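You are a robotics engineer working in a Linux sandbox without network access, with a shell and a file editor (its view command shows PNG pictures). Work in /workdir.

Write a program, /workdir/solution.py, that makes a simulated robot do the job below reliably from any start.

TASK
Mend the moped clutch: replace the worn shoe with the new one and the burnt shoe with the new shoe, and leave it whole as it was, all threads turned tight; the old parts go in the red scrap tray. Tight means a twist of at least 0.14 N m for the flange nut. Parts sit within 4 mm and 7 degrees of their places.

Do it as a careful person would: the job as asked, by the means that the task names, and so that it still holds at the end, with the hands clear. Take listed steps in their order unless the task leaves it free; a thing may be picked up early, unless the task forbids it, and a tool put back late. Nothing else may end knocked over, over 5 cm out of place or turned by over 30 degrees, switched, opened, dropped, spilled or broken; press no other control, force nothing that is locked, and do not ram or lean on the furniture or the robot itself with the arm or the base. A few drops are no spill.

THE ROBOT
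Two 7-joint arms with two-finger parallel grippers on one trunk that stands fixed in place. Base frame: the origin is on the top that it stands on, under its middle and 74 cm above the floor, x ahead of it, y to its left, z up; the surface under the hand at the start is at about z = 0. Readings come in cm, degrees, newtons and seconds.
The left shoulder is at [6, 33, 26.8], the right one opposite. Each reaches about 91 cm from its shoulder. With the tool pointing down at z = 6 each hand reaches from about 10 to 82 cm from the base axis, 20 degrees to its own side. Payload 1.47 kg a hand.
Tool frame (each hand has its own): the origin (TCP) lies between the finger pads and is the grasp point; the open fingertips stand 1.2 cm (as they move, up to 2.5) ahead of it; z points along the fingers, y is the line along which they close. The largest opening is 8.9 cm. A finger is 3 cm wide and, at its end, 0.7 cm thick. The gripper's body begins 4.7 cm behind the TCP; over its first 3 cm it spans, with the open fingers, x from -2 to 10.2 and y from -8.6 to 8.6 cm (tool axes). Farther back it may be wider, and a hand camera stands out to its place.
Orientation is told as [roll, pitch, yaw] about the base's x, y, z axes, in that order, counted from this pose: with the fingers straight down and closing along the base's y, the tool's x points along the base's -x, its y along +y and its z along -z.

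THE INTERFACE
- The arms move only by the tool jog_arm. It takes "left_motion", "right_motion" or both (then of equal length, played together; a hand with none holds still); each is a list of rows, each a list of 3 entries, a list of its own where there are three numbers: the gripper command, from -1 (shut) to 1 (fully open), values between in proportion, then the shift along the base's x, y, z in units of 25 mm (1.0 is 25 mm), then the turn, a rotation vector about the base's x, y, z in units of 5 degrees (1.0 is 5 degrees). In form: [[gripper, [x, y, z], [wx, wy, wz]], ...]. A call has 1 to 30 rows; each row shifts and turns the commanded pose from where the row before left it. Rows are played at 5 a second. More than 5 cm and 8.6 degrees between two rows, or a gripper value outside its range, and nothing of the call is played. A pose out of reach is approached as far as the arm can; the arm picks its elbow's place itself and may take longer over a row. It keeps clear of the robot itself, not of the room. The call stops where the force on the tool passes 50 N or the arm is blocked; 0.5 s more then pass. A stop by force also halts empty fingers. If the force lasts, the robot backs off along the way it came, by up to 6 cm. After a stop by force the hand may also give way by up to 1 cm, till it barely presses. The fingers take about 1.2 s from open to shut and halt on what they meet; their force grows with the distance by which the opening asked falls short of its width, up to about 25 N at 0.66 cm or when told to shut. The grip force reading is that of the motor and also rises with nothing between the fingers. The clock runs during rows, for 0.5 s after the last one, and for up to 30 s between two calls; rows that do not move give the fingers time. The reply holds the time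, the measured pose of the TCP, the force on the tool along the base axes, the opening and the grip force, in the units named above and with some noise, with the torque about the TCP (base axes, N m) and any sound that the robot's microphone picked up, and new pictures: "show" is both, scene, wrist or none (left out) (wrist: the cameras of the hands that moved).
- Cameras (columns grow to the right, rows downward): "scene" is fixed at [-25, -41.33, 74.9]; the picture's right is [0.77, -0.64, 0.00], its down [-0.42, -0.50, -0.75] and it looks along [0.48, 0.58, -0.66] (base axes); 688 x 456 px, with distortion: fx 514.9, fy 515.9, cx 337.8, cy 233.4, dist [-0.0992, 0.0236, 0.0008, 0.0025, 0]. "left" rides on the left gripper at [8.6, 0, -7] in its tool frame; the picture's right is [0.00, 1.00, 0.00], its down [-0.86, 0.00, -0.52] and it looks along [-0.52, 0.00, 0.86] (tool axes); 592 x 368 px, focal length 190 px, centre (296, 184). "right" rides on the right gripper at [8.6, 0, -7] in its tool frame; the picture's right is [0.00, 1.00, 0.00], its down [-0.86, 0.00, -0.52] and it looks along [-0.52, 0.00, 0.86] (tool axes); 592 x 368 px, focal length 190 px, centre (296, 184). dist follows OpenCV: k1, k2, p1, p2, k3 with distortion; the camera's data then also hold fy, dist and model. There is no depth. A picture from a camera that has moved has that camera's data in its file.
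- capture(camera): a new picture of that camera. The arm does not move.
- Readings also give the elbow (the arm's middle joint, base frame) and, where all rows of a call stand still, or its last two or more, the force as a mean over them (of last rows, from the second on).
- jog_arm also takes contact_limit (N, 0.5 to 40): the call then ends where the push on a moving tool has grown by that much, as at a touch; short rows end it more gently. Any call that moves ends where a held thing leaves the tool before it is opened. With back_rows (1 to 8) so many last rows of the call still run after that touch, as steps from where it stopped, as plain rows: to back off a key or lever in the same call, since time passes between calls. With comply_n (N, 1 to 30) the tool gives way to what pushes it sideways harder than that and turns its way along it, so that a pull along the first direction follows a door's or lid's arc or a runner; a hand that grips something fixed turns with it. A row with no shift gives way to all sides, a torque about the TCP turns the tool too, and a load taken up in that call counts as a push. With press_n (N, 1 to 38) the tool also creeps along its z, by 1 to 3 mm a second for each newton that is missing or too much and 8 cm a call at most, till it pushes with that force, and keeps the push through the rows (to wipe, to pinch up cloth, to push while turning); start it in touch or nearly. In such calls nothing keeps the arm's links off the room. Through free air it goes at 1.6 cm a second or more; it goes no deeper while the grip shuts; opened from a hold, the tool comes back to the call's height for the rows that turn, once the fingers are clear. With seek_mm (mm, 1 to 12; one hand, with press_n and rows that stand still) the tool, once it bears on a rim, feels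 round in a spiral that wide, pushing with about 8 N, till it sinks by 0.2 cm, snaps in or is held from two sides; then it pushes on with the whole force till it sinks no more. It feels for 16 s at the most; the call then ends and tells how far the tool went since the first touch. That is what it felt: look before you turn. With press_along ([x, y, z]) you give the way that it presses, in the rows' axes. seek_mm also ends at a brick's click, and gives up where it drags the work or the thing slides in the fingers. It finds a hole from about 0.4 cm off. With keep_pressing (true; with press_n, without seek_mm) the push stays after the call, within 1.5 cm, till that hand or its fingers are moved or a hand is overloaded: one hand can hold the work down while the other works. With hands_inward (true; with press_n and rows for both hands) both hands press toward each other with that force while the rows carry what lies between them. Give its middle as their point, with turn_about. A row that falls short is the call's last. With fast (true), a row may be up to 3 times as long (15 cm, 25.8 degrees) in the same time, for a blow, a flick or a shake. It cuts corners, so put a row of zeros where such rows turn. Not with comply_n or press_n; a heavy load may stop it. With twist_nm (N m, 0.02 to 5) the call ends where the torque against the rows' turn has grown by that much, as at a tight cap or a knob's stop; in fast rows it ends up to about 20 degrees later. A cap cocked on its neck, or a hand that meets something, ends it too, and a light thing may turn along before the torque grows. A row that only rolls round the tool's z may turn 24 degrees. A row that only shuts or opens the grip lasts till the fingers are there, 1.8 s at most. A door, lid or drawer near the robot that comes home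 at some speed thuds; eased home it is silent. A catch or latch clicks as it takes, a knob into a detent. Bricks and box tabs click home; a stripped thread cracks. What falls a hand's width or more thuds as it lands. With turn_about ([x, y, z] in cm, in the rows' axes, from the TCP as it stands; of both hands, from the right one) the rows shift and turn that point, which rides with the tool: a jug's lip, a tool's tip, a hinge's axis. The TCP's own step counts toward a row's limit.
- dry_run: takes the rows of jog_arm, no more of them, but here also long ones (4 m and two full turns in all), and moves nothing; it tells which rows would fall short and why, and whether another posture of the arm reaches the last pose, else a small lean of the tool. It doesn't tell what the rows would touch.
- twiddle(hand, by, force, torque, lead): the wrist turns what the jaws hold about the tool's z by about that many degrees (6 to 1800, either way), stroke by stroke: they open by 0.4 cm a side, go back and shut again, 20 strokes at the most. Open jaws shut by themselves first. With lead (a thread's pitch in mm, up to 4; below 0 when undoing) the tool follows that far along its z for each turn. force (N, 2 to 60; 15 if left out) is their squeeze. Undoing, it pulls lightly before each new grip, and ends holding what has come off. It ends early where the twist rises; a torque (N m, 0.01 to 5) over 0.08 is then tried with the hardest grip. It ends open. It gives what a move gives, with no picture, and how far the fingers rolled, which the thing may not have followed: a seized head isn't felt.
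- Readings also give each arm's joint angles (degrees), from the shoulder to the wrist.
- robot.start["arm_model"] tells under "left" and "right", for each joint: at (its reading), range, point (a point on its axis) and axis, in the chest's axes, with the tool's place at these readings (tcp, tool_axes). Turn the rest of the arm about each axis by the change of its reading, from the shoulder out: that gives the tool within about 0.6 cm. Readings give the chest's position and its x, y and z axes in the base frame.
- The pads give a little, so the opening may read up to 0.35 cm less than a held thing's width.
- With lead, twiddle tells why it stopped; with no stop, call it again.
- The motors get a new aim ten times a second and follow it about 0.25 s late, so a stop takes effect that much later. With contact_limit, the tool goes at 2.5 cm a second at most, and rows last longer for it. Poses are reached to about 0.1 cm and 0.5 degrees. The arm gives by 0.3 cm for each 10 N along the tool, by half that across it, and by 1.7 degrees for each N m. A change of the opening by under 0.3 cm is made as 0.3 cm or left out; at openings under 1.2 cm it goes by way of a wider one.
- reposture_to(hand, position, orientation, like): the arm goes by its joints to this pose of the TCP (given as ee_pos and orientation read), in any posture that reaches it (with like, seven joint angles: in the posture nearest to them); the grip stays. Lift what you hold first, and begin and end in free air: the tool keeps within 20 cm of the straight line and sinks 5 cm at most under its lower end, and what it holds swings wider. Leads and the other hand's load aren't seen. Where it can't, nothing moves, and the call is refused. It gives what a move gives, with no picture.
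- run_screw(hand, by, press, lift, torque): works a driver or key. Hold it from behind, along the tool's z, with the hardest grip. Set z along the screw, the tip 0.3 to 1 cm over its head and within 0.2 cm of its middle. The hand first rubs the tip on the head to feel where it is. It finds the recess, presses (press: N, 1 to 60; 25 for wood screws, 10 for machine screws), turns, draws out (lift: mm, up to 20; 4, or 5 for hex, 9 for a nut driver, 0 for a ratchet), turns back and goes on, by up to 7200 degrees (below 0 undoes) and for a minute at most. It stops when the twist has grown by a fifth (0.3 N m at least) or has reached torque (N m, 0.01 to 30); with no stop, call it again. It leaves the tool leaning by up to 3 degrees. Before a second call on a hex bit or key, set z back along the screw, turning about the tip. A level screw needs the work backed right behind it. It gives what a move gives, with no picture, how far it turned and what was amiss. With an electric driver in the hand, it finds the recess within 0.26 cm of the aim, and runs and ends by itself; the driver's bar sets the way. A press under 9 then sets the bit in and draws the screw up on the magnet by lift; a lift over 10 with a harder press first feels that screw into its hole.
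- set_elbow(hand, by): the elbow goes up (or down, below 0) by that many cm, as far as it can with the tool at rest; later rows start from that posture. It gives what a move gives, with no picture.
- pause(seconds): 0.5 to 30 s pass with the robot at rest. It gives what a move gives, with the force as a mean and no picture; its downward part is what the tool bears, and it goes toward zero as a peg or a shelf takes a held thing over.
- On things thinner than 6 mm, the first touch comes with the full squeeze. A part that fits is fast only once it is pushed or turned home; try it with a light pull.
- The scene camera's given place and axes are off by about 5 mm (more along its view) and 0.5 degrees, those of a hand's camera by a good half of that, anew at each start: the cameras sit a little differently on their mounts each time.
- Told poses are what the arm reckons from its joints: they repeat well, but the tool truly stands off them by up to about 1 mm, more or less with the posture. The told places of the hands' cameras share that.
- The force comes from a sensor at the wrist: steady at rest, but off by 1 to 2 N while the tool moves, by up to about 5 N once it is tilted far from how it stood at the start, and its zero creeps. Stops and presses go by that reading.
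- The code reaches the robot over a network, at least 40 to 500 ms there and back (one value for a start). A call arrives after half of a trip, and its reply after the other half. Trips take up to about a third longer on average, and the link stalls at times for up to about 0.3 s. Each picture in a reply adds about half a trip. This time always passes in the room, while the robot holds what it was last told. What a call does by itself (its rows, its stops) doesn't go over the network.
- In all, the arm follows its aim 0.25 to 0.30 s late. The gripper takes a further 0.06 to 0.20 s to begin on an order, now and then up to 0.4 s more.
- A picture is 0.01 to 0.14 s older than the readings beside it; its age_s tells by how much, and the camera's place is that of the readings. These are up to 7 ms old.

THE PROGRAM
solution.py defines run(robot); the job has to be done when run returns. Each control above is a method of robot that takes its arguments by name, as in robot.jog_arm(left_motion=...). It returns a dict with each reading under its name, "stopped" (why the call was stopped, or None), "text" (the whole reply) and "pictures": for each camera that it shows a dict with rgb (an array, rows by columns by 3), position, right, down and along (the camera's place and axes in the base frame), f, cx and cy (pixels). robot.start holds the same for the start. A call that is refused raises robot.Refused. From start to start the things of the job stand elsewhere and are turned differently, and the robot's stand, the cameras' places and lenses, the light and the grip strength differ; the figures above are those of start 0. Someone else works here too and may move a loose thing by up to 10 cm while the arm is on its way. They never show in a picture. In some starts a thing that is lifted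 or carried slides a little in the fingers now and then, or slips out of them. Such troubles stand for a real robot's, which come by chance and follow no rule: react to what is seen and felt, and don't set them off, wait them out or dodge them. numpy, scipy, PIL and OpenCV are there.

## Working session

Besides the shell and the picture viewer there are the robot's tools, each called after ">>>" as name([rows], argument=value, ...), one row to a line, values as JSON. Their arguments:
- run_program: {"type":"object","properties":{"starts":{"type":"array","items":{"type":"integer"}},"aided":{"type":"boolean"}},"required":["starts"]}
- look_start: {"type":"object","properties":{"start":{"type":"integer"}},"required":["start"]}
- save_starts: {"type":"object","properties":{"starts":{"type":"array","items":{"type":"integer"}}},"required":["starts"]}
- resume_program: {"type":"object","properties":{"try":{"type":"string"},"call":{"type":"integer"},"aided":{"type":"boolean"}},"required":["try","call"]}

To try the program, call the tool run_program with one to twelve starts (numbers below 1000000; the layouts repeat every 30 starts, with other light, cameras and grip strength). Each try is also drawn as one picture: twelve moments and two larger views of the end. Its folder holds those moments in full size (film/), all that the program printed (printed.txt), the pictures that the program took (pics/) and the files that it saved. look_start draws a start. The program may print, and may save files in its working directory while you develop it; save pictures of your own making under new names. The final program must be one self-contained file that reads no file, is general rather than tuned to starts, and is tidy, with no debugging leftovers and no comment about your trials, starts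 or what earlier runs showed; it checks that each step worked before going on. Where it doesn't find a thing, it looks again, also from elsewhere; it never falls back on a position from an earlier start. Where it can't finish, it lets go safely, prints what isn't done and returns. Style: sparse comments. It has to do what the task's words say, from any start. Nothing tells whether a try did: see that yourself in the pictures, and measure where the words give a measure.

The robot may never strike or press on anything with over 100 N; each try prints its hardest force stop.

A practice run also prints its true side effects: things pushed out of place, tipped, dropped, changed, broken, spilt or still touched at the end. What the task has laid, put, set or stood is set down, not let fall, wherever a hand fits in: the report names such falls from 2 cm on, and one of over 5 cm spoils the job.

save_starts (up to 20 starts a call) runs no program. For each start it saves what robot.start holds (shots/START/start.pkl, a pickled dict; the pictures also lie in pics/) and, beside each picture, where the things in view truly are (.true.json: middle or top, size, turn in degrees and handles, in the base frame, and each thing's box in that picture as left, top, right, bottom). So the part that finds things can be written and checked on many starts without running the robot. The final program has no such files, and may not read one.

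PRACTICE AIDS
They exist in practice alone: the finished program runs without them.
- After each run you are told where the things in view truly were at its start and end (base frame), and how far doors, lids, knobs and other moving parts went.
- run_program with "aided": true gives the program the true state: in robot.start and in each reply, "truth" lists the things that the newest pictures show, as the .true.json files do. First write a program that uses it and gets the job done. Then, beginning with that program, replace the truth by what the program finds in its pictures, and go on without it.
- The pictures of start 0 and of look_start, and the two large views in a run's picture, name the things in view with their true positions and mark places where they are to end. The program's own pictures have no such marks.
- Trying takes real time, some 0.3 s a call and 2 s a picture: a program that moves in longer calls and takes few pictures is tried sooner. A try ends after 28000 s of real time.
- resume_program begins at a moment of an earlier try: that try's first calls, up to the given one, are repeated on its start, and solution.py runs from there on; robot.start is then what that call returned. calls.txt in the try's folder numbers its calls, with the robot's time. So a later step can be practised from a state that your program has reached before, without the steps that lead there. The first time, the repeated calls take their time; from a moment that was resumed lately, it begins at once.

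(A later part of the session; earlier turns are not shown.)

```bash
cd /workdir; cat src/e_repair.py src/f_run.py
```

```text
# ---------------------------------------------------------------- the repair

BELL_SEAT, NUT_SEAT = pose(z=3.56), pose(z=8.6)
SHOE_SEATS = [pose(z=3.5, yaw=yaw) for yaw in (-90, 90)]
SPRING_SEATS = [pose(yaw=yaw) @ pose(y=2.728, z=5.34) for yaw in (-5, 175)]
SWING = 45.
THREAD, PITCH, TORQUE = .85, 1.25, .22


def swung(angle):
    """A shoe's move as it swings out about its pin."""
    return pose(*PIVOT, -angle) @ pose(*-PIVOT)


class Repair(Worker):
    def add(self, name, shape, offset, holder=None):
        self.parts.append(Part(name, shape, offset, holder))
        return self.parts[-1]

    def survey(self):
        right = Arm(self.robot, 'right')
        right.go(at_height(right.aim, 36))
        right.reposture(tool(38, -38, 36, 180))
        self.views = []
        for view in self.overviews():
            self.views.append(view)
            if len(self.views) >= 5:
                plates, trays, shoes = (self.sightings(shape, self.views, cell=.4) for shape in (PLATE, TRAY, SHOE))
                if plates and trays and len(shoes) > 1:
                    break
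        else:
            raise Mishap('the clutch, the tray and two new shoes are not all to be seen')
        self.plate = self.add('clutch', PLATE, pose(*plates[0][:3, 3], wrap(yaw_of(plates[0]), 180)))
        self.tray = self.add('scrap tray', TRAY, trays[0])
        self.new = [self.add('new shoe', SHOE, T) for T in shoes[:2]]
        self.old = [self.add('old shoe', OLD_SHOE, seat, self.plate) for seat in SHOE_SEATS]
        self.springs = [self.add('spring', SPRING, seat, self.plate) for seat in SPRING_SEATS]
        self.bell = self.add('bell', BELL, BELL_SEAT, self.plate)
        self.nut = self.add('nut', NUT, NUT_SEAT, self.plate)
        self.add('carrier', CARRIER, EYE, self.plate)
        self.floor = Floor(self.views, self.solids())

    def calibrate(self):
        """Finds how the hand camera sits on its mount from four sides of the clutch."""
        views = self.circle(self.plate.pose, 17, (135, 45, -45, -135))
        members = [(PLATE, EYE), (BELL, BELL_SEAT), (NUT, NUT_SEAT)]
        fit = views and Fit(members, views, self.plate.pose, (1, 1, 0, 0, 0, 3), self.solids(),
                            (10, 8, 6, 4, 2.5, 1.5, 1.5), (.3,) * 6)
        if len(views) < 3 or not fit.good:
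            raise Mishap('the clutch does not look as it should')
        note('calibrated', len(views), fit, self.plate.pose, fit.mount[:3, 3], difference(EYE, fit.mount)[1])
        self.camera_error = fit.mount
        self.plate.place(fit.pose)
        for view in self.views:
            view.camera = view.camera @ fit.mount
        for part in [self.tray] + self.new:
            self.refit(part, self.views, (.5, .5, 0, 0, 0, 3))

    def undo_nut(self):
        """Unscrews the nut two turns at a time, each from the far side of the wrist's range."""
        arm, nut = self.arm, self.nut
        self.reach_for(nut, sorted(NUT.grips, key=lambda grip: abs(arm.roll(nut.pose @ grip.pose) + 90))[:1], 3.5)
        start = nut.pose @ nut.grip.pose
        arm.settle(raised(start, 2))
        arm.lower(start)
        for turns in range(2, 20, 2):
            stopped = arm.call('twiddle', hand=arm.hand, by=-720, force=30, lead=-PITCH)
            note('twiddle', stopped, fmt(arm.pose), arm.width, arm.reading('joint angles').round())
            if 'come off' in stopped:
                arm.opening, arm.held_width, self.held_by = 0, arm.width, nut.grip
                nut.holder, nut.offset = arm, inv(nut.grip.pose)
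                return self.draw(nut)
            arm.follow(arm.sweep(raised(start, min(turns * PITCH / 10, THREAD)), 1))
        raise Mishap('the nut does not come off')

    def put_aside(self, part):
        if part is self.nut and part.holder is self.plate:
            self.undo_nut()
        for _ in range(6):
            if part.upright:
                return
            self.fetch(part)
            self.park(part)
        raise Mishap(f'the {part.name} does not come to lie upright')

    def tell_shoes_apart(self):
        """Puts the worn shoe first: the burnt one is the darker."""
        self.must_travel(self.arm.over(self.plate.pose, 17))
        view = self.sight_clutch()
        faces = {shoe: apply(shoe.pose, SHOE.face)[None] for shoe in self.old}
        self.old.sort(key=lambda shoe: -np.median(view.sample(view.light, faces[shoe])))
        note('shades', [float(np.median(view.sample(view.light, faces[shoe]))) for shoe in self.old], fmt(self.old[0].pose))
        self.old[0].name, self.old[1].name = 'worn shoe', 'burnt shoe'

    def swing(self, shoe, end):
        """Swings a shoe about its pin to an angle, lifting it a little by its free post."""
        arm = self.arm

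        def pinch(angle, side, lift=0.):
            return self.plate.pose @ shoe.seat @ swung(angle) @ tool(*POSTS[1, :2], 4.55 + lift, side)

        def angle():
            return wrap(yaw_of(shoe.seat) - yaw_of(shoe.offset))

        sides = sorted((156.25, -23.75), key=lambda side: max(arm.strain(pinch(a, side)) for a in (0, SWING)))
        for _ in range(3):
            arm.opening = 2.
            side = next((side for side in sides if self.travel(pinch(angle(), side, 4.5), pinch(end, side))), None)
            if side is None:
                raise Mishap(f'the {shoe.name} is out of reach')
            self.refit(shoe, [self.sight_clutch()], (.1, .1, .1, 2, 2, 3))
            start = angle()
            arm.settle(pinch(start, side, 1.4), .08)
            arm.lower(pinch(start, side))
            done = .25 < arm.grip(0) < .7
            if done:
                path = [pinch(a, side, .3) for a in np.linspace(start, end, 2 + int(abs(end - start) / 3.5))]
                done = not arm.follow(line(arm.aim, path[0], .15) + path, contact_limit=12)
                if done:
                    arm.settle(pinch(end, side, .3), limit=4)
                    arm.lower(pinch(end, side, .08), 5)
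                shoe.offset = shoe.seat @ swung(end + wrap(yaw_of(pinch(end, side)) - yaw_of(arm.pose)))
            note('swung', done, start, arm.width, fmt(arm.pose), fmt(pinch(end, side)), arm.reading('wrist_force'))
            arm.grip(2.)
            arm.follow(line(arm.aim, raised(arm.aim, 2), .6))
            if done:
                return
        raise Mishap(f'the {shoe.name} does not swing on its pin')

    def scrap(self, shoe):
        """Lays the held shoe in the tray, as far back as it goes."""
        grip, opening = inv(shoe.offset), self.held_by.opening
        rest = self.righted(shoe.shape, grip, opening, 30 if tilt_of(grip @ DOWN) < 30 else 1)
        rest = pose(*-apply(rest, shoe.shape.points).mean(0)[:2]) @ rest
        points = np.vstack([shoe.shape.points, apply(grip, hand_points(opening))])
        for _ in range(5):
            self.floor.update(self.solids(but=[self.arm]))
            ranked = []
            for x, y, yaw in itertools.product(np.arange(-6, 6.1, .5), (-2, -1, 0, 1, 2), range(0, 360, 15)):
                T = self.tray.pose @ pose(x, y, .4, yaw) @ rest
                room = self.floor.room(apply(T, points))
                if room > 0:
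                    ranked.append((6 / min(room, 1) - apply(T, shoe.shape.points)[:, 0].min(), T))
            place = self.carry(shoe, (T for _, T in sorted(ranked, key=lambda option: option[0])))
            was, view = self.tray.pose, self.look()
            if self.held_by in SHOE.grips:
                self.sight_load(view)
            if not self.refit(self.tray, [view], (.4, .4, 0, 0, 0, 3), (14, 9, 6, 4, 2.5, 1.5)):
                self.search(self.tray)
            elif self.set_down(shoe, self.tray.pose @ inv(was) @ place, self.tray):
                return
        raise Mishap(f'the {shoe.name} could not be laid in the tray')

    def remove_shoe(self, k):
        shoe = self.old[k]
        if shoe.holder is self.plate and abs(wrap(yaw_of(shoe.seat) - yaw_of(shoe.offset)) - SWING) > 4:
            self.swing(shoe, SWING)
        if shoe.holder is not self.tray:
            try:
                self.fetch(shoe)
            except Mishap:
                if shoe.holder or (abs(apply(inv(self.tray.pose) @ shoe.pose, shoe.shape.points)) > [9.6, 7.6, 4]).any():
                    raise
                return shoe.place(shoe.pose, self.tray)
            self.scrap(shoe)

    def fit_shoe(self, k):
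        shoe = self.new[k]
        shoe.seat, shoe.grip = self.old[k].seat, self.old[k].grip
        for _ in range(4):
            if shoe.holder is not self.plate:
                self.bring_home(shoe, shoe.seat @ swung(SWING))
                self.release(shoe, shoe.pose, self.plate)
            self.swing(shoe, 0)
            if self.sits(shoe, shoe.seat, 1.3):
                return
        raise Mishap('a new shoe does not sit right')

    def refit_part(self, part, seat):
        for _ in range(4):
            self.bring_home(part, seat)
            self.release(part, self.plate.pose @ seat, self.plate)
            if self.sits(part, seat):
                return
        raise Mishap(f'the {part.name} does not sit right')

    def fit_spring(self, k):
        spring = self.springs[k]
        posts = np.vstack([apply(shoe.offset, POSTS) for shoe in self.new])
        ends = np.array([posts[norm(posts - eye, axis=1).argmin()] for eye in apply(spring.seat, SPRING.eyes)])
        x, y, _ = ends[0] - ends[1]
        note('span', np.hypot(x, y))
        self.refit_part(spring, pose(*ends.mean(0)[:2], spring.seat[2, 3], np.degrees(np.arctan2(y, x))))

    def tighten_nut(self):
        """Screws the nut down from the start of its thread; True if it has come to be tight on the bell."""
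        arm, nut, start = self.arm, self.nut, self.arm.aim
        arm.held_width = 0
        for _ in range(8):
            stopped = arm.call('twiddle', hand=arm.hand, by=720, force=30, lead=PITCH, torque=TORQUE)
            note('twiddle', stopped, fmt(arm.pose), arm.width, arm.reading('joint angles').round())
            arm.opening, gap = nut.grip.opening, arm.z - (self.plate.pose @ nut.seat @ inv(nut.offset))[2, 3]
            if stopped or gap < -.3:
                break
            arm.follow(arm.sweep(at_height(start, arm.z), 1))
        note('gap', gap)
        self.release(nut, at_height(level(nut.pose), nut.seat[2, 3] + max(gap, 0)), self.plate)
        return 'torque asked for' in stopped and gap < .3

    def fit_nut(self):
        arm, nut = self.arm, self.nut
        starts = [raised(nut.seat, THREAD) @ pose(yaw=yaw) for yaw in range(0, 360, 60)]
        for _ in range(3):
            if nut.holder is self.plate:
                self.undo_nut()
            self.bring_home(nut, min(starts, key=lambda T: abs(arm.roll(self.plate.pose @ T @ nut.grip.pose) - 90)))
            if self.tighten_nut():
                return
        raise Mishap('the nut is not tight')

    def steps(self):
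        yield 'finding the parts', self.survey
        yield 'measuring the clutch', self.calibrate
        for part in [self.nut, self.bell] + self.springs:
            yield f'taking the {part.name} off', partial(self.put_aside, part)
        yield 'telling the old shoes apart', self.tell_shoes_apart
        for k, old in enumerate(self.old):
            yield f'scrapping the {old.name}', partial(self.remove_shoe, k)
            yield f'fitting a new shoe for the {old.name}', partial(self.fit_shoe, k)
        for k in (0, 1):
            yield 'hooking a spring on', partial(self.fit_spring, k)
        yield 'putting the bell on', partial(self.refit_part, self.bell, BELL_SEAT)
        yield 'tightening the nut', self.fit_nut

    def persist(self, step):
        """Does a step; goes on with it after a slip, and tries once more after another mishap."""
        slips, retries = 6, 1
        while True:
            try:
                return step()
            except Dropped:
                note('DROPPED', self.load.name, fmt(self.load.pose), self.arm.width)
                slips -= 1
                self.let_go()
                if not slips:
                    raise
            except Mishap as mishap:
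                note('MISHAP', repr(mishap))
                retries -= 1
                if retries < 0 or not self.floor:
                    raise
                self.rise(16)

    def withdraw(self):
        """Puts down what is still in the hand and takes the hand clear."""
        if self.load:
            with suppress(Mishap, self.robot.Refused):
                self.park(self.load)
        if self.load:
            self.arm.lower(at_height(self.arm.aim, 2.6), 3, .4)
            self.release(self.load, self.load.pose)
        self.rise(24)


def run(robot):
    repair = Repair(robot)
    steps = repair.steps()
    for name, step in steps:
        try:
            repair.persist(step)
        except (Mishap, robot.Refused) as reason:
            rest = [later for later, _ in steps] if repair.floor else ['the whole repair']
            print(f'Stopped because {reason}. Not done: {"; ".join([name] + rest)}.')
            break
    else:
        print('The clutch has both new shoes, its nut is tight, and the old shoes are in the tray.')
    with suppress(Mishap, robot.Refused):
        repair.withdraw()
```

```bash
cd /workdir; sed -n 1,230p src/b_vision.py
```

```text
# ---------------------------------------------------------------- pictures

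TINTS = {'yellow': (.5, .5, -1), 'orange': (1, -1, 0), 'blue': (-.8, -.2, 1), 'red': (1, -.5, -.5),
         'light': (.33, .33, .33), 'any': (0, 0, 0)}


def between(value, low, high, soft=.04):
    return np.clip(np.minimum(value - low, high - value) / (2 * soft) + .5, 0, 1)


class View:
    """A picture of the hand camera. mount is the error of the camera's told pose."""

    def __init__(self, picture, mount, hand, width):
        self.rgb = picture['rgb'].astype(np.float32)
        self.light = 255 * (self.rgb / 255) ** 1.6
        told = pose(*picture['position'])
        told[:3, :3] = np.transpose([picture['right'], picture['down'], picture['along']])
        self.camera = told @ mount
        self.focal = picture['f']
        self.centre = np.array([picture['cx'], picture['cy']]) - .5
        self.size = np.array(self.rgb.shape[1::-1])
        self.fingers = self.cover([apply(hand, finger_points(width, side)) for side in (1, -1)], 2)
        self.fingers[int(.88 * self.size[1]):] = True
        self.colours = self.classify()

    def classify(self):
        red, green, blue = cv2.split(np.log(cv2.GaussianBlur(self.rgb, (0, 0), .6) + 4))
        r, b = red - green, blue - green
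        greenish = (between(r, -.5, -.12) * between(b, -.4, .08) > .5) & ~self.fingers
        bright = green - np.median(green[greenish] if greenish.any() else green)
        if greenish.mean() > .05:  # the mat serves as a colour reference
            r, b = r - np.median(r[greenish]) - .25, b - np.median(b[greenish]) - .14
        colours = {'mat': between(r, -.5, -.13) * between(b, -.4, .04),
                   'yellow': between(r, -.1, .5) * between(b, -9, -.7),
                   'orange': between(r, .2, .85) * between(b, -9, -.15),
                   'red': between(r, .7, 9) * between(b, -.5, .4),
                   'blue': between(r, -9, -.15) * between(b, .2, 9),
                   'brass': between(r, -.05, .4) * between(b, -9, -.14),
                   'grey': between(r, -.13, .15) * between(b, -.2, .2)}
        colours['light'] = colours['grey'] * between(bright, .4, 9, .15)
        colours['plain'] = between(r, -.13, .3) * between(b, -.35, .2)
        colours['bluish'] = between(b, .14, 9)
        return {name: (image * ~self.fingers).astype(np.float32) for name, image in colours.items()}

    def unlike(self, mask):
        """How far each pixel's colour is from the usual one within a mask, from 0 to 1."""
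        shades = np.log(self.rgb + 4)
        usual = np.median(shades[mask & ~self.fingers], 0) if (mask & ~self.fingers).any() else 0
        return cv2.morphologyEx(between(norm(shades - usual, axis=2), .45, 99, .15), cv2.MORPH_CLOSE, np.ones((3, 3), np.uint8))

    def project(self, points):
        local = (points - self.camera[:3, 3]) @ self.camera[:3, :3]
        return self.focal * local[..., :2] / np.maximum(local[..., 2:], .5) + self.centre

    def ground(self, z):
        """The point at height z that each pixel looks at."""
        pixels = (np.indices(self.size).T - self.centre) / self.focal
        rays = np.dstack([pixels, np.ones(pixels.shape[:2])]) @ self.camera[:3, :3].T
        return self.camera[:3, 3] + rays * (z - self.camera[2, 3]) / np.minimum(rays[..., 2:], -1e-3)

    def cover(self, solids, grow=1):
        """Mask of the pixels that convex point sets hide."""
        mask = np.zeros(self.rgb.shape[:2], np.uint8)
        for points in solids:
            cv2.fillConvexPoly(mask, cv2.convexHull(np.round(self.project(points)).astype(np.int32)), 1)
        return cv2.dilate(mask, np.ones((2 * grow + 1,) * 2, np.uint8)) > 0

    def sample(self, image, points):
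        """An image's values at a two-dimensional array of points, 0 outside."""
        pixels = self.project(points).astype(np.float32)
        return cv2.remap(image, pixels[..., 0], pixels[..., 1], cv2.INTER_LINEAR)

    def match(self, edges, T, hidden, reach):
        """For each visible model point: the point, the picture's edge near it, its normal, and if there is one."""
        eye = apply(inv(T), self.camera[:3, 3])
        local, tangent, outward = edges[:, :3], edges[:, 3:6], edges[:, 6:9]
        pixels = self.project(apply(T, local))
        facing = ((eye - local) * outward).sum(1) / norm(eye - local, axis=1)
        seen = ((pixels > 3) & (pixels < self.size - 4)).all(1) & ((edges[:, 12] == 0) | (facing * edges[:, 12] > .03))
        column, row = np.round(pixels[seen]).astype(int).T
        seen[seen] = ~hidden[row, column]
        local, pixels, tint = local[seen], pixels[seen], edges[seen, 9:12]
        if not seen.any():
            return local, pixels, pixels, seen[seen]
        along = self.project(apply(T, local + .01 * tangent[seen])) - pixels
        normal = along[:, ::-1] * [1, -1] / norm(along, axis=1)[:, None]
        normal *= np.sign(((self.project(apply(T, local + .01 * outward[seen])) - pixels) * normal).sum(1))[:, None]
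        offsets = np.arange(-reach - 1, reach + 1.1, .5)
        grid = (pixels[:, None] + normal[:, None] * offsets[:, None]).astype(np.float32)
        profile = cv2.remap(self.light, grid[..., 0], grid[..., 1], cv2.INTER_CUBIC, borderMode=cv2.BORDER_REPLICATE)
        fall = profile[:, :-2] - profile[:, 2:]
        fall = np.where(tint.any(1)[:, None], (fall * tint[:, None]).sum(2), norm(fall, axis=2) / 1.7)
        before, peak, after = fall[:, :-2], fall[:, 1:-1], fall[:, 2:]
        strong = (peak >= before) & (peak >= after) & (peak > .8 + .03 * profile[:, 2:-2].mean(2))
        merit = np.where(strong, peak, 0) * np.exp(-.5 * (offsets[2:-2] / reach) ** 2)
        best = np.arange(len(local)), merit.argmax(1)
        curve = np.minimum(before[best] - 2 * peak[best] + after[best], -1e-6)
        offset = offsets[2:-2][best[1]] + .25 * np.clip((before[best] - after[best]) / curve, -2, 2)
        return local, pixels + normal * offset[:, None], normal, merit[best] > 0


class Fit:
    """Fits the edges of a rigid group, given as (shape, offset) members, to pictures.

    spread is the leeway of the pose along and about its own axes; solids hide the edges that lie below their tops.
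    """

    def __init__(self, members, views, start, spread, solids=(), reaches=(6, 4, 2.5, 1.5), mount_spread=(0,) * 6):
        spread = np.r_[spread, mount_spread, .25]
        free = np.flatnonzero(spread)
        state = np.zeros(13)
        pairs = [(view, shape, offset,
                  view.fingers | view.cover([s for s in solids if s[:, 2].max() > (start @ offset)[2, 3] + shape.top]))
                 for view in views for shape, offset in members]

        def placed(x):
            """Each member's pose as the camera would see it without the mount error x."""
            T, undo = start @ nudge(x[:6]), inv(nudge(x[6:12]))
            return [view.camera @ undo @ inv(view.camera) @ T @ offset for view, _, offset, _ in pairs]

        def residuals(x):
            return np.concatenate([((pair[0].project(apply(T, local)) - edge) * normal).sum(1) + x[12]
                                   for pair, T, (local, edge, normal, _) in zip(pairs, placed(x), matches)])

        for reach in reaches:
            matches = [view.match(shape.edges(apply(inv(T), view.camera[:3, 3])), T, hidden, reach)
                       for (view, shape, _, hidden), T in zip(pairs, placed(state))]
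            found = np.concatenate([match[3] for match in matches])
            for _ in range(3):
                error = residuals(state)
                J = np.transpose([(residuals(state + 1e-3 * np.eye(13)[k]) - error) / 1e-3 for k in free])
                weight = found / (1 + (error / (.3 * reach)) ** 2) ** 2 / (.25 * reach) ** 2
                normal_matrix = J.T @ (J * weight[:, None]) + np.diag(spread[free] ** -2)
                state[free] -= np.linalg.solve(normal_matrix, J.T @ (weight * error) + state[free] / spread[free] ** 2)
        self.pose, self.mount = start @ nudge(state[:6]), nudge(state[6:12])
        self.count = int((found & (abs(residuals(state)) < .8)).sum())
        self.share = self.count / max(len(found), 1)
        self.good = self.share > members[0][0].share and self.count >= members[0][0].count


def spot(shape, view, area, height=0., cell=.3):
    """Poses within area (x0, x1, y0, y1) at which the picture has a shape's colours, as (score, pose), best first."""
    half = int(max(abs(points[:, :2]).max() for points, _, _ in shape.colours) / cell * 1.42) + 1
    xs, ys = (np.arange(low - half * cell, high + (half + 1) * cell, cell) for low, high in (area[:2], area[2:]))
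    grid = np.stack(np.meshgrid(xs, ys, [height], indexing='ij'), -1)[:, :, 0]
    layers = [view.sample(view.colours[colour], grid + [0, 0, points[0, 2]]) for points, colour, _ in shape.colours]
    yaws = np.arange(0, shape.period, shape.yaw_step)
    scores = np.zeros((len(yaws), len(xs), len(ys)), np.float32)
    for score, yaw in zip(scores, yaws):
        for layer, (points, _, weight) in zip(layers, shape.colours):
            kernel = np.zeros((2 * half + 1,) * 2, np.float32)
            cells = np.round(apply(pose(yaw=yaw), points)[:, :2] / cell).astype(int) + half
            np.add.at(kernel, tuple(cells.T), weight / len(points))
            score += cv2.filter2D(layer, -1, kernel, borderType=cv2.BORDER_CONSTANT)
    scores, grid = scores[:, half:-half, half:-half], grid[half:-half, half:-half]
    best, found = scores.max(0), []
    while len(found) < 4 and best.max() > shape.score:
        i, j = np.unravel_index(best.argmax(), best.shape)
        found.append((float(best[i, j]), pose(*grid[i, j], yaws[scores[:, i, j].argmax()])))
        best[norm(grid - grid[i, j], axis=2) < shape.spacing] = 0
    return found


def match_outline(shape, views, evidence, near, reach, floor, tilt):
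    """The pose, within 45 degrees of a tilt, at which a shape covers most evidence, and how well (about 1 at best).

    evidence holds, for each view, an image for each of the shape's hues.
    """
    rng = np.random.default_rng(0)
    skin, normals = (shape.skin[0] - shape.middle).astype(np.float32), shape.skin[1].astype(np.float32)
    hue, size = shape.hue_at(shape.skin[0]), norm(skin, axis=1).mean()

    def scores(turns, places, blurred, n):
        R = turns.as_matrix().astype(np.float32).transpose(0, 2, 1)
        points, outward, total = skin[:n] @ R + places[:, None].astype(np.float32), normals[:n] @ R, 0
        for view, images in zip(views, blurred):
            sight = view.camera[:3, 3] - places
            facing = (outward @ (sight / norm(sight, axis=1)[:, None])[..., None].astype(np.float32))[..., 0]
            for k, image in enumerate(images):
                mine = hue[:n] == k
                total += 4 * (np.maximum(facing[:, mine], 0) * view.sample(image, points[:, mine])).sum(1) / n / len(views)
        ground, z = floor.under(points, 0), points[..., 2]
        sunk = np.clip(ground - z - .2 * (ground > 0), 0, .5).mean(1) + np.maximum(-z.min(1), 0)
        afloat = np.maximum((z - floor.under(points, 1)).min(1) - .2, 0)
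        steady = np.exp(60 * ((R[:, :, 2] @ shape.rests.T).max(1) - 1))
        ruled_out = (abs(np.degrees(np.arccos(np.clip(R[:, 2, 2], -1, 1))) - tilt) > 45) | (floor.hill(places) > 2)
        return total - .5 * sunk - .1 * afloat + .06 * steady * (ground.max(1) < 1) - ruled_out

    step = max(.4, reach / 70)
    xs, ys = (np.arange(-reach, reach + step, step) + centre for centre in apply(near, shape.middle)[:2])
    grid = np.stack(np.meshgrid(xs, ys, np.arange(.5, 11, .5), indexing='ij'), -1).reshape(len(xs), -1, 3)
    hull = np.mean([view.sample(cv2.GaussianBlur(np.max(images, 0), (0, 0), 2 * size), grid)
                    for view, images in zip(views, evidence)], 0)
    above = grid[..., 2] - floor.under(grid, 4)
    weight = np.exp(12 * (hull - (floor.hill(grid) > 2.)) - .5 * np.maximum(above - size, 0), dtype=float).ravel()
    places = grid.reshape(-1, 3)[rng.choice(weight.size, 4000 if tilt == 90 else 2500, p=weight / weight.sum())]
    places += rng.normal(0, .25 * size, places.shape)
    turns = Rotation.from_euler('zxz', rng.uniform([0, tilt - 35, 0], [360, tilt + 35, 360], places.shape), degrees=True)
    for stage in range(8):
        scale, n = .75 ** stage, int(80 * 1.42 ** stage)
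        blurred = [[cv2.GaussianBlur(image, (0, 0), .6 + size * scale) for image in images] for images in evidence]
        best = scores(turns, places, blurred, n)
        keep = np.argsort(-best)[:len(best) // 2]
        turns, places, best = turns[keep], places[keep], best[keep]
        for _ in range(6 + 7 * stage):
            stride = scale * rng.random((len(best), 1))
            new_turns = Rotation.from_rotvec(rng.normal(0, .35, places.shape) * stride) * turns
            new_places = places + rng.normal(0, .2 * size, places.shape) * stride
            score = scores(new_turns, new_places, blurred, n)
            better = score > best
            turns = Rotation.from_quat(np.where(better[:, None], new_turns.as_quat(), turns.as_quat()))
            places, best = np.where(better[:, None], new_places, places), np.maximum(score, best)
    k = best.argmax()
    return pose(*places[k]) @ spin(turns[k].as_rotvec(degrees=True)) @ pose(*-shape.middle), float(best[k])


# ---------------------------------------------------------------- shapes

def edge(points, tangent, outward, tint, facing=0):
    """Edge points; the tint falls in the outward direction. facing 1 or -1: only seen from outside or inside."""
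    n = len(points)
    return np.c_[points, np.broadcast_to(tangent, (n, 3)), np.broadcast_to(outward, (n, 3)),
                 np.tile([*TINTS[tint], facing], (n, 1))]


def arc(radius, first, last, z, n, tint, sign=1, facing=0, centre=(0, 0, 0)):
    angles = first + (last - first) * (np.arange(n) + .5) / n
```

```bash
cd /workdir; sed -n 231,460p src/b_vision.py
```

```text
    return edge(polar(radius, angles, z) + centre, polar(1, angles + 90), polar(sign, angles), tint, facing * sign)


def outline(corners, z, n, tint, sign=1, facing=0, closed=True):
    corners = np.c_[np.array(corners)[:, :2], np.full(len(corners), z)]
    sides = list(zip(corners, np.roll(corners, -1, 0)))[:None if closed else -1]
    return np.vstack([edge(a + np.outer((np.arange(n) + 1) / (n + 1), b - a), (b - a) / norm(b - a),
                           sign * np.cross(b - a, [0, 0, 1]) / norm(b - a), tint, facing * sign) for a, b in sides])


def oblong(x, y, z=0.):
    return np.array([(x, -y, z), (x, y, z), (-x, y, z), (-x, -y, z)], float)


def ring(radius, z=0., n=24, centre=(0, 0, 0)):
    return polar(radius, np.arange(n) * 360 / n, z) + centre


def border(corners, n=8):
    return np.vstack([np.linspace(a, b, n, endpoint=False) for a, b in zip(corners, np.roll(corners, -1, 0))])


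def prism(corners, bottom, top):
    return np.vstack([corners * [1, 1, 0] + [0, 0, z] for z in (bottom, top)])


def sector(inner, outer, first, last):
    return polar(np.array([[inner], [outer]]), np.linspace(first, last, 4)).reshape(-1, 3)


class Grip:
    """A pose of the tool in a part's frame, the width that it meets, and how far the fingers open for it."""

    def __init__(self, T, width, opening, cost=0.):
        self.pose, self.width, self.opening, self.cost = T, width, opening, cost


class Shape:
    """A kind of thing: its edges, its colours as (points, colour, weight), and the convex solids that it is made of.

    A loose one has grips for when it lies upright, and pinches (point, closing axis, width) for when it does not.
    It comes clear of its seat at rise, goes in with a force of push, and is home within that distance of the seat.
    When it is being turned upright, it may be let go as high as fall.
    """
    period, yaw_step, spacing, score = 360, 6, 5., .6
    share, count, fall = .5, 30, 1.2
    lines, underside, covers, seated_grips, hues, lookalikes = None, None, [], None, ['plain'], [EYE]

    @property
    def top(self):
        """Solids that rise above this height can hide the edges."""
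        return max(self.lines[:, 2].max() + .6, 1.3)

    @cached_property
    def skin(self):
        """Points spread over the surface, in random order, and their outward normals."""
        rng, hulls = np.random.default_rng(0), [ConvexHull(solid) for solid in self.solids]
        faces = np.vstack([hull.points[hull.simplices] for hull in hulls])
        areas = norm(np.cross(faces[:, 1] - faces[:, 0], faces[:, 2] - faces[:, 0]), axis=1).cumsum()
        chosen = rng.permutation(np.searchsorted(areas, np.linspace(0, areas[-1], 1500, endpoint=False)))
        points = (faces[chosen] * rng.dirichlet((1, 1, 1), len(chosen))[..., None]).sum(1)
        normals = np.vstack([hull.equations[:, :3] for hull in hulls])[chosen]
        beyond = np.c_[points + .03 * normals, np.ones(len(points))]
        outside = np.all([(beyond @ hull.equations.T).max(1) > 0 for hull in hulls], 0)
        return points[outside], normals[outside]

    @cached_property
    def points(self):
        return np.vstack(self.solids + [self.skin[0][:60]])

    @cached_property
    def middle(self):
        return self.skin[0].mean(0)

    @cached_property
    def rests(self):
        """The directions that can point up while it lies on a level top."""
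        planes = ConvexHull(self.points).equations
        feet = self.middle - planes[:, :3] * (planes @ [*self.middle, 1])[:, None]
        return -planes[(feet @ planes[:, :3].T + planes[:, 3]).max(1) < 1e-3, :3]

    def hue_at(self, points):
        return np.zeros(len(points), int)

    def edges(self, eye):
        return self.lines if eye[2] > 0 or self.underside is None else self.underside


class Plate(Shape):
    period, hues = 180, ['brass']
    bolts = oblong(4.1, 5.9)
    lines = np.vstack([outline(oblong(5.18, 7.), .77, 30, 'yellow', facing=-1),
                       outline(oblong(5.18, 7.), 0, 30, 'yellow', facing=1)]
                      + [outline(ring(.56, n=6, centre=bolt), z, 3, 'yellow', -1, facing)
                         for bolt in bolts for z, facing in ((1.22, -1), (.77, 1))])
    colours = [(border(oblong(4.7, 6.6, .8))[abs(border(oblong(4.7, 6.6))[:, 1]) > 4], 'yellow', .7),
               (border(oblong(6.6, 8.2)), 'mat', .5), (ring(3., .8), 'mat', -.5)]
    solids = [prism(oblong(5.2, 7), 0, .8)]
    covers = [prism(ring(5.7), 2.8, 7), prism(ring(1.6), 7, 9.9)]
    score, share = .55, .65


class Carrier(Shape):
    solids = ([prism(ring(4.75), 2.8, 3.5), prism(ring(.85), 3.5, 6.6), prism(ring(.6), 6.6, 9.9)]
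              + [prism(ring(.56, n=6, centre=bolt), 0, 1.25) for bolt in Plate.bolts])


class Tray(Shape):
    period, spacing, hues = 180, 10., ['red']
    lines = outline(oblong(9.4, 7.4), 2.5, 26, 'red', facing=-1)
    colours = [(np.vstack([border(oblong(9.2, 7.2, 2.)), border(oblong(8.4, 6.4, 2.))]), 'red', .6),
               (border(oblong(11., 9., 2.)), 'mat', .4), (border(oblong(10.3, 8.3, 2.)), 'red', -.4)]
    solids = [prism(oblong(9.6, 7.6), 0, .4)] + [prism(oblong(*half) + side * np.array(middle), 0, 2.5)
                                                 for half, middle in (((.3, 7.6), (9.3, 0, 0)), ((9.6, .3), (0, 7.3, 0)))
                                                 for side in (1, -1)]
    share = .7


PIVOT = np.array([3.7, 0, 0])
POSTS = polar(3.7, np.array([37.5, 132.5]))


def shoe_edges(tint):
    return np.vstack([arc(2.51, 3, 150, 1.83, 40, tint, -1), arc(4.89, 2, 21, 1.83, 6, tint),
                      arc(1.18, 180, 360, 1.83, 20, tint, centre=PIVOT),
                      arc(.39, 0, 360, 1.83, 14, tint, -1, centre=PIVOT),
                      outline(polar(np.array([4.5, 2.5]), 152.6), 1.83, 10, tint, closed=False)])


def shoe_solids(radius):
    corners = [sector(2.5, radius, a, a + 32) for a in (24, 56, 88, 120)]
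    corners += [sector(2.5, 4.88, 0, 24), ring(1.18, n=10, centre=PIVOT)]
    return [prism(c, 0, 1.85) for c in corners] + [prism(ring(.25, n=6, centre=post), 1.8, 2.8) for post in POSTS]


class Shoe(Shape):
    lines = np.vstack([shoe_edges('light'), arc(4.46, 27, 146, 1.81, 40, 'light'), arc(5.17, 27, 146, 1.8, 40, 'orange'),
                       outline(polar(np.array([4.5, 5.2]), 23.6), 1.8, 3, 'orange', closed=False),
                       outline(polar(np.array([5.2, 4.5]), 148.7), 1.8, 3, 'orange', closed=False)])
    underside = lines * (np.arange(13) != 2)
    face = polar(np.array([[3.], [3.9]]), np.arange(-10, 150, 8), 1.8).reshape(-1, 3)
    around = np.vstack([polar(6., np.arange(0, 160, 12), 1.8), polar(1.6, np.arange(30, 150, 20), 1.8),
                        polar(3.7, np.array([-32, 166]), 1.8)])
    colours = [(polar(4.83, np.arange(28, 146, 5), 1.8), 'orange', .4), (face, 'light', .35),
               (around, 'light', -.25), (around, 'mat', .25)]
    solids = shoe_solids(5.18)
    share, play, hues = .7, (.3, .15, .3, 1, 3, 3), ['plain', 'orange']
    rise, push, home, seated_grips = 2.2, 4.5, .35, 3
    grips = [Grip(tool(*polar(3.7, angle, .75 + .024 * abs(lean)), angle + side) @ spin([0, lean, 0]) @ pose(z=-2),
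                  3., 4.1, .8 * abs(lean) + .06 * abs(angle - 85))
             for lean in (0, 10, -10, 18, -18, 26, -26) for side in (90, -90)
             for angle in (85, 73, 97, 61, 109, 49, 121, 37, 133)]
    pinches = ([(polar(3.7, angle, .9), polar(1, angle), 2.75) for angle in range(20, 150, 15)]
               + [(PIVOT + [0, 0, .9], polar(1, angle), 2.4) for angle in (-20, 0, 20)]
               + [(polar(3.7, angle, .9), (0, 0, 1), 1.8) for angle in (0, 70, 85, 100)])

    def hue_at(self, points):
        return (norm(points[:, :2], axis=1) > 4.5) & (points[:, 1] > .44 * points[:, 0]) & (len(self.hues) > 1)


class OldShoe(Shoe):
    lines = np.vstack([shoe_edges('any'), arc(4.92, 27, 146, 1.8, 40, 'any')])
    underside = lines * (np.arange(13) != 2)
    colours = [(Shoe.face, 'grey', .65), (Shoe.around, 'grey', -.35), (Shoe.around, 'mat', .35)]
    solids = shoe_solids(4.95)
    share, hues = .6, ['plain']


class Spring(Shape):
    period, spacing, count, hues = 180, 2.5, 20, ['bluish']
    eyes = np.array([(2.5, 0, 0), (-2.5, 0, 0)])
    lines = np.vstack([np.vstack([arc(.54, first, first + 280, .16, 14, 'blue', centre=eye),
                                  arc(.31, 0, 360, .16, 12, 'blue', -1, centre=eye)])
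                       for eye, first in zip(eyes, (-140, 40))])
    colours = [(np.array([(x, y, .55) for x in np.linspace(-1.2, 1.2, 9) for y in (-.25, 0, .25)]), 'blue', .6),
               (np.vstack([ring(.42, .15, 8, eye) for eye in eyes]), 'blue', .4),
               (border(oblong(3.6, 1.1, .5)), 'blue', -.8)]
    lookalikes = [pose(z=.54) @ spin([roll, 0, 0]) @ pose(z=-.54) for roll in range(0, 360, 45)]
    solids = ([prism(polar(.56, np.arange(22.5, 360, 45)), -1.45, 1.45)[:, ::-1] + [0, 0, .52]]
              + [prism(ring(.54, n=10, centre=eye), 0, .18) for eye in eyes])
    play = (.2, .1, .1, 1, 2, 1.5)
    rise, push, home, fall = 1.4, 2.5, .45, .25
    grips = [Grip(pose(yaw=yaw) @ tool(1.9, 0, 2.72, 0), 1.04, 1.9) for yaw in (0, 180)]
    pinches = ([((x, 0, .54), polar(1, angle)[::-1], 1.04) for x in (0, 1.5, -1.5) for angle in range(0, 180, 15)]
               + [((0, 0, .1), (1, 0, 0), 6.05)])

    def edges(self, eye):
        side = np.cross([1, 0, 0], eye - [0, 0, .56])
        side /= norm(side)
        axis = np.linspace([-1.1, 0, .56], [1.1, 0, .56], 10)
        return np.vstack([self.lines] + [edge(axis + .48 * s, [1, 0, 0], s, 'blue') for s in (side, -side)])


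class Nut(Shape):
    period, yaw_step, spacing, count, score, hues = 60, 15, 2.5, 14, .5, ['brass']
    lines = np.vstack([outline(ring(.99, n=6), 1.28, 4, 'yellow', facing=-1),
                       arc(.48, 0, 360, 1.28, 16, 'yellow', -1), arc(1.08, 0, 360, .1, 30, 'yellow', facing=1)])
    underside = np.vstack([arc(1.08, 0, 360, 0, 30, 'yellow'), arc(.48, 0, 360, 0, 16, 'yellow', -1)])
    lookalikes = [pose(yaw=yaw) for yaw in (0, 20, 40)]
    colours = [(ring(.72, 1.28, 12), 'brass', .65), (ring(2.1, .6), 'mat', .35), (ring(2.1, .6), 'brass', -.6)]
    solids = [prism(ring(1.08, n=12), 0, .25), prism(ring(.99, n=6), .25, 1.3)]
    play = (.15, .1, .1, .3, 1, 1)
    rise, push, home = 1.05, 3., .22
    grips = [Grip(tool(0, 0, 2.8, yaw), 1.68, 3.2) for yaw in range(0, 360, 60)]
    pinches = [((0, 0, .65), polar(1, angle), 2.) for angle in range(0, 180, 15)]


class Bell(Shape):
    period, spacing, count = 60, 8., 50
    holes = polar(3.6, np.arange(30, 360, 60))
    lines = np.vstack([arc(5.57, 0, 360, 3.36, 120, 'any', facing=-1), arc(5.65, 0, 360, 0, 80, 'any', facing=1)]
                      + [arc(.81, 0, 360, 3.38, 16, 'light', -1, centre=hole) for hole in holes])
    underside = np.vstack([arc(5.65, 0, 360, 0, 80, 'any'), arc(5.33, 0, 360, 0, 80, 'light', -1)])
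    lookalikes = [pose(yaw=yaw) for yaw in (0, 20, 40)]
    colours = [(np.vstack([ring(5., 3.4), polar(3.6, np.arange(0, 360, 60), 3.4)]), 'light', .7),
               (holes + [0, 0, 3.4], 'light', -.3), (ring(6.8, 3.4), 'mat', .3), (ring(6.4, 3.4), 'light', -.4)]
    solids = [prism(ring(5.65), 0, 3.4), prism(ring(1.56, n=12), 3.4, 5.)]
    play = (.2, .15, .3, 1, 2, 3)
    rise, push, home = 6.8, 7., .3
    grips = [Grip(tool(0, 0, 6.05, yaw), 3.1, 4.6) for yaw in range(0, 360, 30)]
    pinches = ([((0, 0, 4.7), polar(1, angle), 3.1) for angle in range(0, 180, 15)]
               + [(polar(4.8, angle, 1.7), (0, 0, 1), 3.4) for angle in range(0, 360, 30)]
               + [(polar(5.45, angle, 1.1), polar(1, angle), .5) for angle in range(0, 360, 30)])


PLATE, CARRIER, TRAY = Plate(), Carrier(), Tray()
SHOE, OLD_SHOE, SPRING, NUT, BELL = Shoe(), OldShoe(), Spring(), Nut(), Bell()
```

```bash
cd /workdir; cat src/a_arm.py
```

```text
"""Replaces both shoes of the moped clutch with the left arm, guided by its hand camera.

Lengths are in cm, angles in degrees, and poses are 4 x 4 matrices in the base frame.
"""
import itertools
from contextlib import suppress
from functools import cached_property, partial

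import cv2
import numpy as np
from scipy.ndimage import gaussian_filter1d
from scipy.sparse import csgraph, csr_matrix
from scipy.spatial import ConvexHull
from scipy.spatial.transform import Rotation


class Mishap(Exception):
    """A step did not work out."""


class FellShort(Mishap):
    """The arm could not follow its path."""


class Dropped(Mishap):
    """The held part has left the fingers."""


# ---------------------------------------------------------------- poses

DOWN = np.diag([-1., 1., -1., 1.])
EYE = np.eye(4)
inv = np.linalg.inv
norm = np.linalg.norm


def spin(vector):
    T = np.eye(4)
    T[:3, :3] = cv2.Rodrigues(np.radians(np.array(vector, float)))[0]
    return T


def pose(x=0., y=0., z=0., yaw=0.):
    T = spin([0, 0, yaw])
    T[:3, 3] = x, y, z
    return T


def tool(x, y, z, yaw, pitch=0.):
    return pose(x, y, z, yaw) @ spin([0, pitch, 0]) @ DOWN


def nudge(six):
    return pose(*six[:3]) @ spin(six[3:])


def raised(T, by):
    return pose(z=by) @ T


def at_height(T, z):
    return raised(T, z - T[2, 3])


def apply(T, points):
    return np.asarray(points, float) @ T[:3, :3].T + T[:3, 3]


def wrap(angle, period=360):
    return (angle + period / 2) % period - period / 2


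def polar(radius, angle, z=0.):
    a = np.radians(angle)
    return np.stack(np.broadcast_arrays(radius * np.cos(a), radius * np.sin(a), z), -1)


def yaw_of(T):
    return np.degrees(np.arctan2(-T[0, 1], T[1, 1]))


def tilt_of(T):
    return np.degrees(np.arccos(np.clip(T[2, 2], -1, 1)))


def level(T):
    return pose(*T[:3, 3], yaw_of(T))


def apart(A, B):
    return norm(A[:2, 3] - B[:2, 3])


def difference(A, B):
    """Shift and rotation vector from A to B along the base axes."""
    return B[:3, 3] - A[:3, 3], np.degrees(cv2.Rodrigues(B[:3, :3] @ A[:3, :3].T)[0].ravel())


def line(A, B, step=2.5, turn=8.):
    shift, rotation = difference(A, B)
    n = int(max(1, np.ceil(norm(shift) / step), np.ceil(norm(rotation) / turn)))
    return [pose(*(A[:3, 3] + shift * k / n)) @ spin(rotation * k / n) @ pose(*-A[:3, 3]) @ A
            for k in range(1, n + 1)]


def angles_of(T):
    R = T @ DOWN
    return np.degrees([np.arctan2(R[2, 1], R[2, 2]), -np.arcsin(R[2, 0]), np.arctan2(R[1, 0], R[0, 0])])


# ---------------------------------------------------------------- the arm

OPEN = 8.9
WRIST = pose(z=-25)


def fingertip(width):
    return np.interp(width, [0, 2, 4, 6, OPEN], [2.48, 2.52, 2.45, 2.11, 1.25])


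def finger_points(width, side):
    tip = fingertip(width)
    profile = [(0, tip), (.7, tip), (1.4, tip - 1), (2.1, -2.3), (3.1, -3.3), (4.2, -4.6), (0, -4.6)]
    return np.array([(x, side * (width / 2 + y), z) for x in (-1.4, -.5, .5, 1.4) for y, z in profile])


def hand_points(width):
    """Points on the underside of the gripper, its camera and the wrist, in the tool frame."""
    body = [(x, y, -4.7) for x in np.linspace(-2, 10.2, 9) for y in np.linspace(-3, 3, 5)]
    wrist = [polar(5.2, np.arange(0, 360, 20), z) for z in (-9, -14, -19, -24, -29)]
    return np.vstack([finger_points(width, 1), finger_points(width, -1), body, [(10.5, -3, -9), (10.5, 3, -9)], *wrist])


class Arm:
    def __init__(self, robot, hand):
        self.robot, self.hand, self.reply = robot, hand, robot.start
        model = self.reply['arm_model'][hand]
        self.shoulder = (np.array(model['point'][0]) @ self.reply['chest axes'] + self.reply['chest position'])[:2]
        self.sense = np.sign(model['axis'][0][2])
        self.aim, self.opening, self.held_width = self.pose, self.width, 0

    def reading(self, name):
        return np.array(self.reply[f'{self.hand}_{name}'], float)

    @property
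    def pose(self):
        roll, pitch, yaw = self.reading('orientation')
        return pose(*self.reading('ee_pos'), yaw) @ spin([0, pitch, 0]) @ spin([roll, 0, 0]) @ DOWN

    @property
    def z(self):
        return self.reading('ee_pos')[2]

    @property
    def width(self):
        return float(self.reading('width'))

    # ---- postures

    def bearing(self, T):
        """Distance and direction from the shoulder."""
        x, y = T[:2, 3] - self.shoulder
        return np.hypot(x, y), np.degrees(np.arctan2(y, x))

    def roll(self, T):
        """The last joint's angle at T with the elbow upright."""
        return wrap(yaw_of(T) - self.bearing(T @ WRIST)[1] - 180)

    def over(self, T, z, roll=0, nearest=0):
        """The tool pointing down at height z over T, but no nearer to the shoulder than nearest."""
        reach, bearing = self.bearing(T)
        return tool(*self.shoulder + polar(max(reach, nearest), bearing)[:2], z, bearing + 180 + roll)

    def strain(self, T):
        """Grows as the wrist gets too near or far, straightens or bends sideways, and as the last joint nears its end."""
        wrist = T @ WRIST
        reach, bearing = self.bearing(wrist)
        forearm = pose(yaw=bearing) @ spin([0, 24 - 1.85 * wrist[2, 3], 0])
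        outward, sideways, _ = T[:3, 2] @ forearm[:3, :3]
        return (1.2 * max(0, 22 - reach, reach - 67) ** 2 + 1200 * max(0, outward + .33) ** 2 + 15 * sideways ** 2
                + (self.roll(T) / 105) ** 6)

    @property
    def wrist_flipped(self):
        return self.reading('joint angles')[5] < 0

    @property
    def swivel(self):
        """How far the arm is from its posture with the elbow upright."""
        joints = self.reading('joint angles')
        return max(abs(joints[2]), abs(joints[4]) - 60, 180 * self.wrist_flipped)

    # ---- moves

    def call(self, name, **arguments):
        """Runs a control and returns why it stopped, or ''."""
        self.reply = getattr(self.robot, name)(**arguments)
        stopped = self.reply['stopped'] or ''
        shift, rotation = difference(self.aim, self.pose)
        if stopped or norm(shift) > .3 or norm(rotation) > 1.5:
            self.aim = self.pose
        else:  # moving the aim part of the way to the reading works off a steady error without hunting
            self.aim = pose(*(self.aim[:3, 3] + .5 * shift)) @ spin(.4 * rotation) @ pose(*-self.aim[:3, 3]) @ self.aim
        if self.held_width and (self.width < min(.25, self.held_width / 2) or 'left the tool' in stopped):
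            self.held_width = 0
            raise Dropped('a part slipped out of the fingers')
        return stopped

    def rows(self, path):
        command = float(np.clip(2 * self.opening / OPEN - 1, -1, 1))
        steps = [difference(A, B) for A, B in zip([self.aim] + path, path)]
        return {self.hand + '_motion': [[command, (shift / 2.5).tolist(), (turn / 5).tolist()] for shift, turn in steps]}

    def play(self, path, **options):
        rows, self.aim = self.rows(path), path[-1]
        return self.call('jog_arm', **rows, **options)

    def follow(self, path, **options):
        """Plays a list of poses; True if a touch ended it."""
        catch_ups = 2
        while path:
            part, path = path[:30], path[30:]
            stopped = self.play(part, **options)
            if stopped and 'left the tool' not in stopped:
                if 'contact_limit' in options:
                    return True
                raise Mishap(f'the arm was stopped ({stopped})')
            gaps = [max(norm(shift), norm(rotation) / 4) for shift, rotation in (difference(self.pose, T) for T in part)]
            if gaps[-1] > 1 and (stopped or not options):
                note('   lag', gaps[-1], fmt(self.pose), self.reading('joint angles').round())
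                k, catch_ups = int(np.argmin(gaps)), catch_ups - 1
                if catch_ups < 0 or gaps[k] > 6:
                    raise FellShort('the arm did not get to its place')
                path = line(self.aim, part[k], .7, 3) + part[k + 1:] + path
        return False

    def reaches(self, path):
        try:
            reply = self.robot.dry_run(**self.rows(path[::-1][::int(np.ceil(len(path) / 30))][::-1]))
        except self.robot.Refused:
            return False
        return 'fall short' not in reply['text']

    def go(self, goal, step=2.5):
        self.follow(line(self.aim, goal, step))

    def settle(self, goal, within=.04, limit=10):
        for _ in range(5):
            shift, rotation = difference(self.pose, goal)
            if norm(shift[:2]) < within and abs(shift[2]) < .15 and norm(rotation) < .5:
                break
            if self.follow(line(self.aim, goal, .5, 3), contact_limit=limit):
                break

    def lower(self, goal, limit=3., step=.25):
        """Goes to goal, slowly at the end; True if it touched something on the way."""
        path = line(self.aim, goal, step)
        slow = min(len(path) - 1, 3)
        if slow:
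            path = path[:-slow] + line(path[-slow - 1], goal, .1)
        return self.follow(path, contact_limit=limit)

    def grip(self, opening):
        self.opening, self.held_width = opening, 0
        self.follow([self.aim] * 2)
        return self.width

    def reposture(self, goal):
        """Goes to goal and brings the elbow upright, in stages so that the hand keeps its place."""
        for stages in range(1 if self.wrist_flipped else int(self.swivel / 25) + 1, 0, -1):
            like = self.reading('joint angles')
            like[5] = abs(like[5])
            like[::2] += ([self.sense * self.bearing(goal @ WRIST)[1], 0, 0, self.roll(goal)] - like[::2]) / stages
            self.aim = goal
            try:
                self.call('reposture_to', hand=self.hand, position=goal[:3, 3].tolist(),
                          orientation=angles_of(goal).tolist(), like=like.tolist())
                note('   reposture', like.round(), self.reading('joint angles').round(), self.reply['stopped'])
            except self.robot.Refused as reason:
                self.aim = self.pose
                if stages == 1:
                    raise FellShort(f'the {self.hand} arm could not change its posture ({reason})')

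    # ---- ways, given as reach, bearing, the tool's turn against the bearing, its lean and its height

    def unfold(self, T):
        reach, bearing = self.bearing(T)
        last_joint = wrap(self.roll(T) + self.reading('joint angles')[6] - self.roll(self.pose))
        turn = last_joint + 180 + wrap(yaw_of(T) - bearing - last_joint - 180)
        return np.array([reach, bearing, turn, *difference(DOWN, inv(level(T)) @ T)[1], T[2, 3]])

    def fold(self, way):
        """The poses along a way."""
        T = np.tile(EYE, (len(way), 1, 1))
        yaws = Rotation.from_rotvec(np.outer(way[:, 1] + way[:, 2], [0, 0, 1]), degrees=True)
        T[:, :3, :3] = (yaws * Rotation.from_rotvec(way[:, 3:6], degrees=True)).as_matrix()
        T[:, :3, 3] = polar(way[:, 0], way[:, 1], way[:, 6]) + [*self.shoulder, 0]
        return T @ DOWN

    @staticmethod
    def spans(A, B):
        """Level distance and angle between stations of a way."""
        change = B - A
        return (np.hypot(change[..., 0], np.radians(change[..., 1]) * (A + B)[..., 0] / 2),
                abs(change[..., 1] + change[..., 2]) + norm(change[..., 3:6], axis=-1))

    def pace(self, way, step, turn=8.):
        """A way in even stages of at most that step (one, or one for each leg) and turn."""
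        distance, angle = self.spans(way[:-1], way[1:])
        times = np.r_[0, np.maximum(np.hypot(distance, np.diff(way[:, 6])) / step, angle / turn).cumsum()]
        stages = np.linspace(0, times[-1], int(times[-1]) + 2)
        return np.transpose([np.interp(stages, times, column) for column in way.T])

    def sweep(self, goal, step):
        return list(self.fold(self.pace(np.array([self.unfold(self.aim), self.unfold(goal)]), step))[1:])
```

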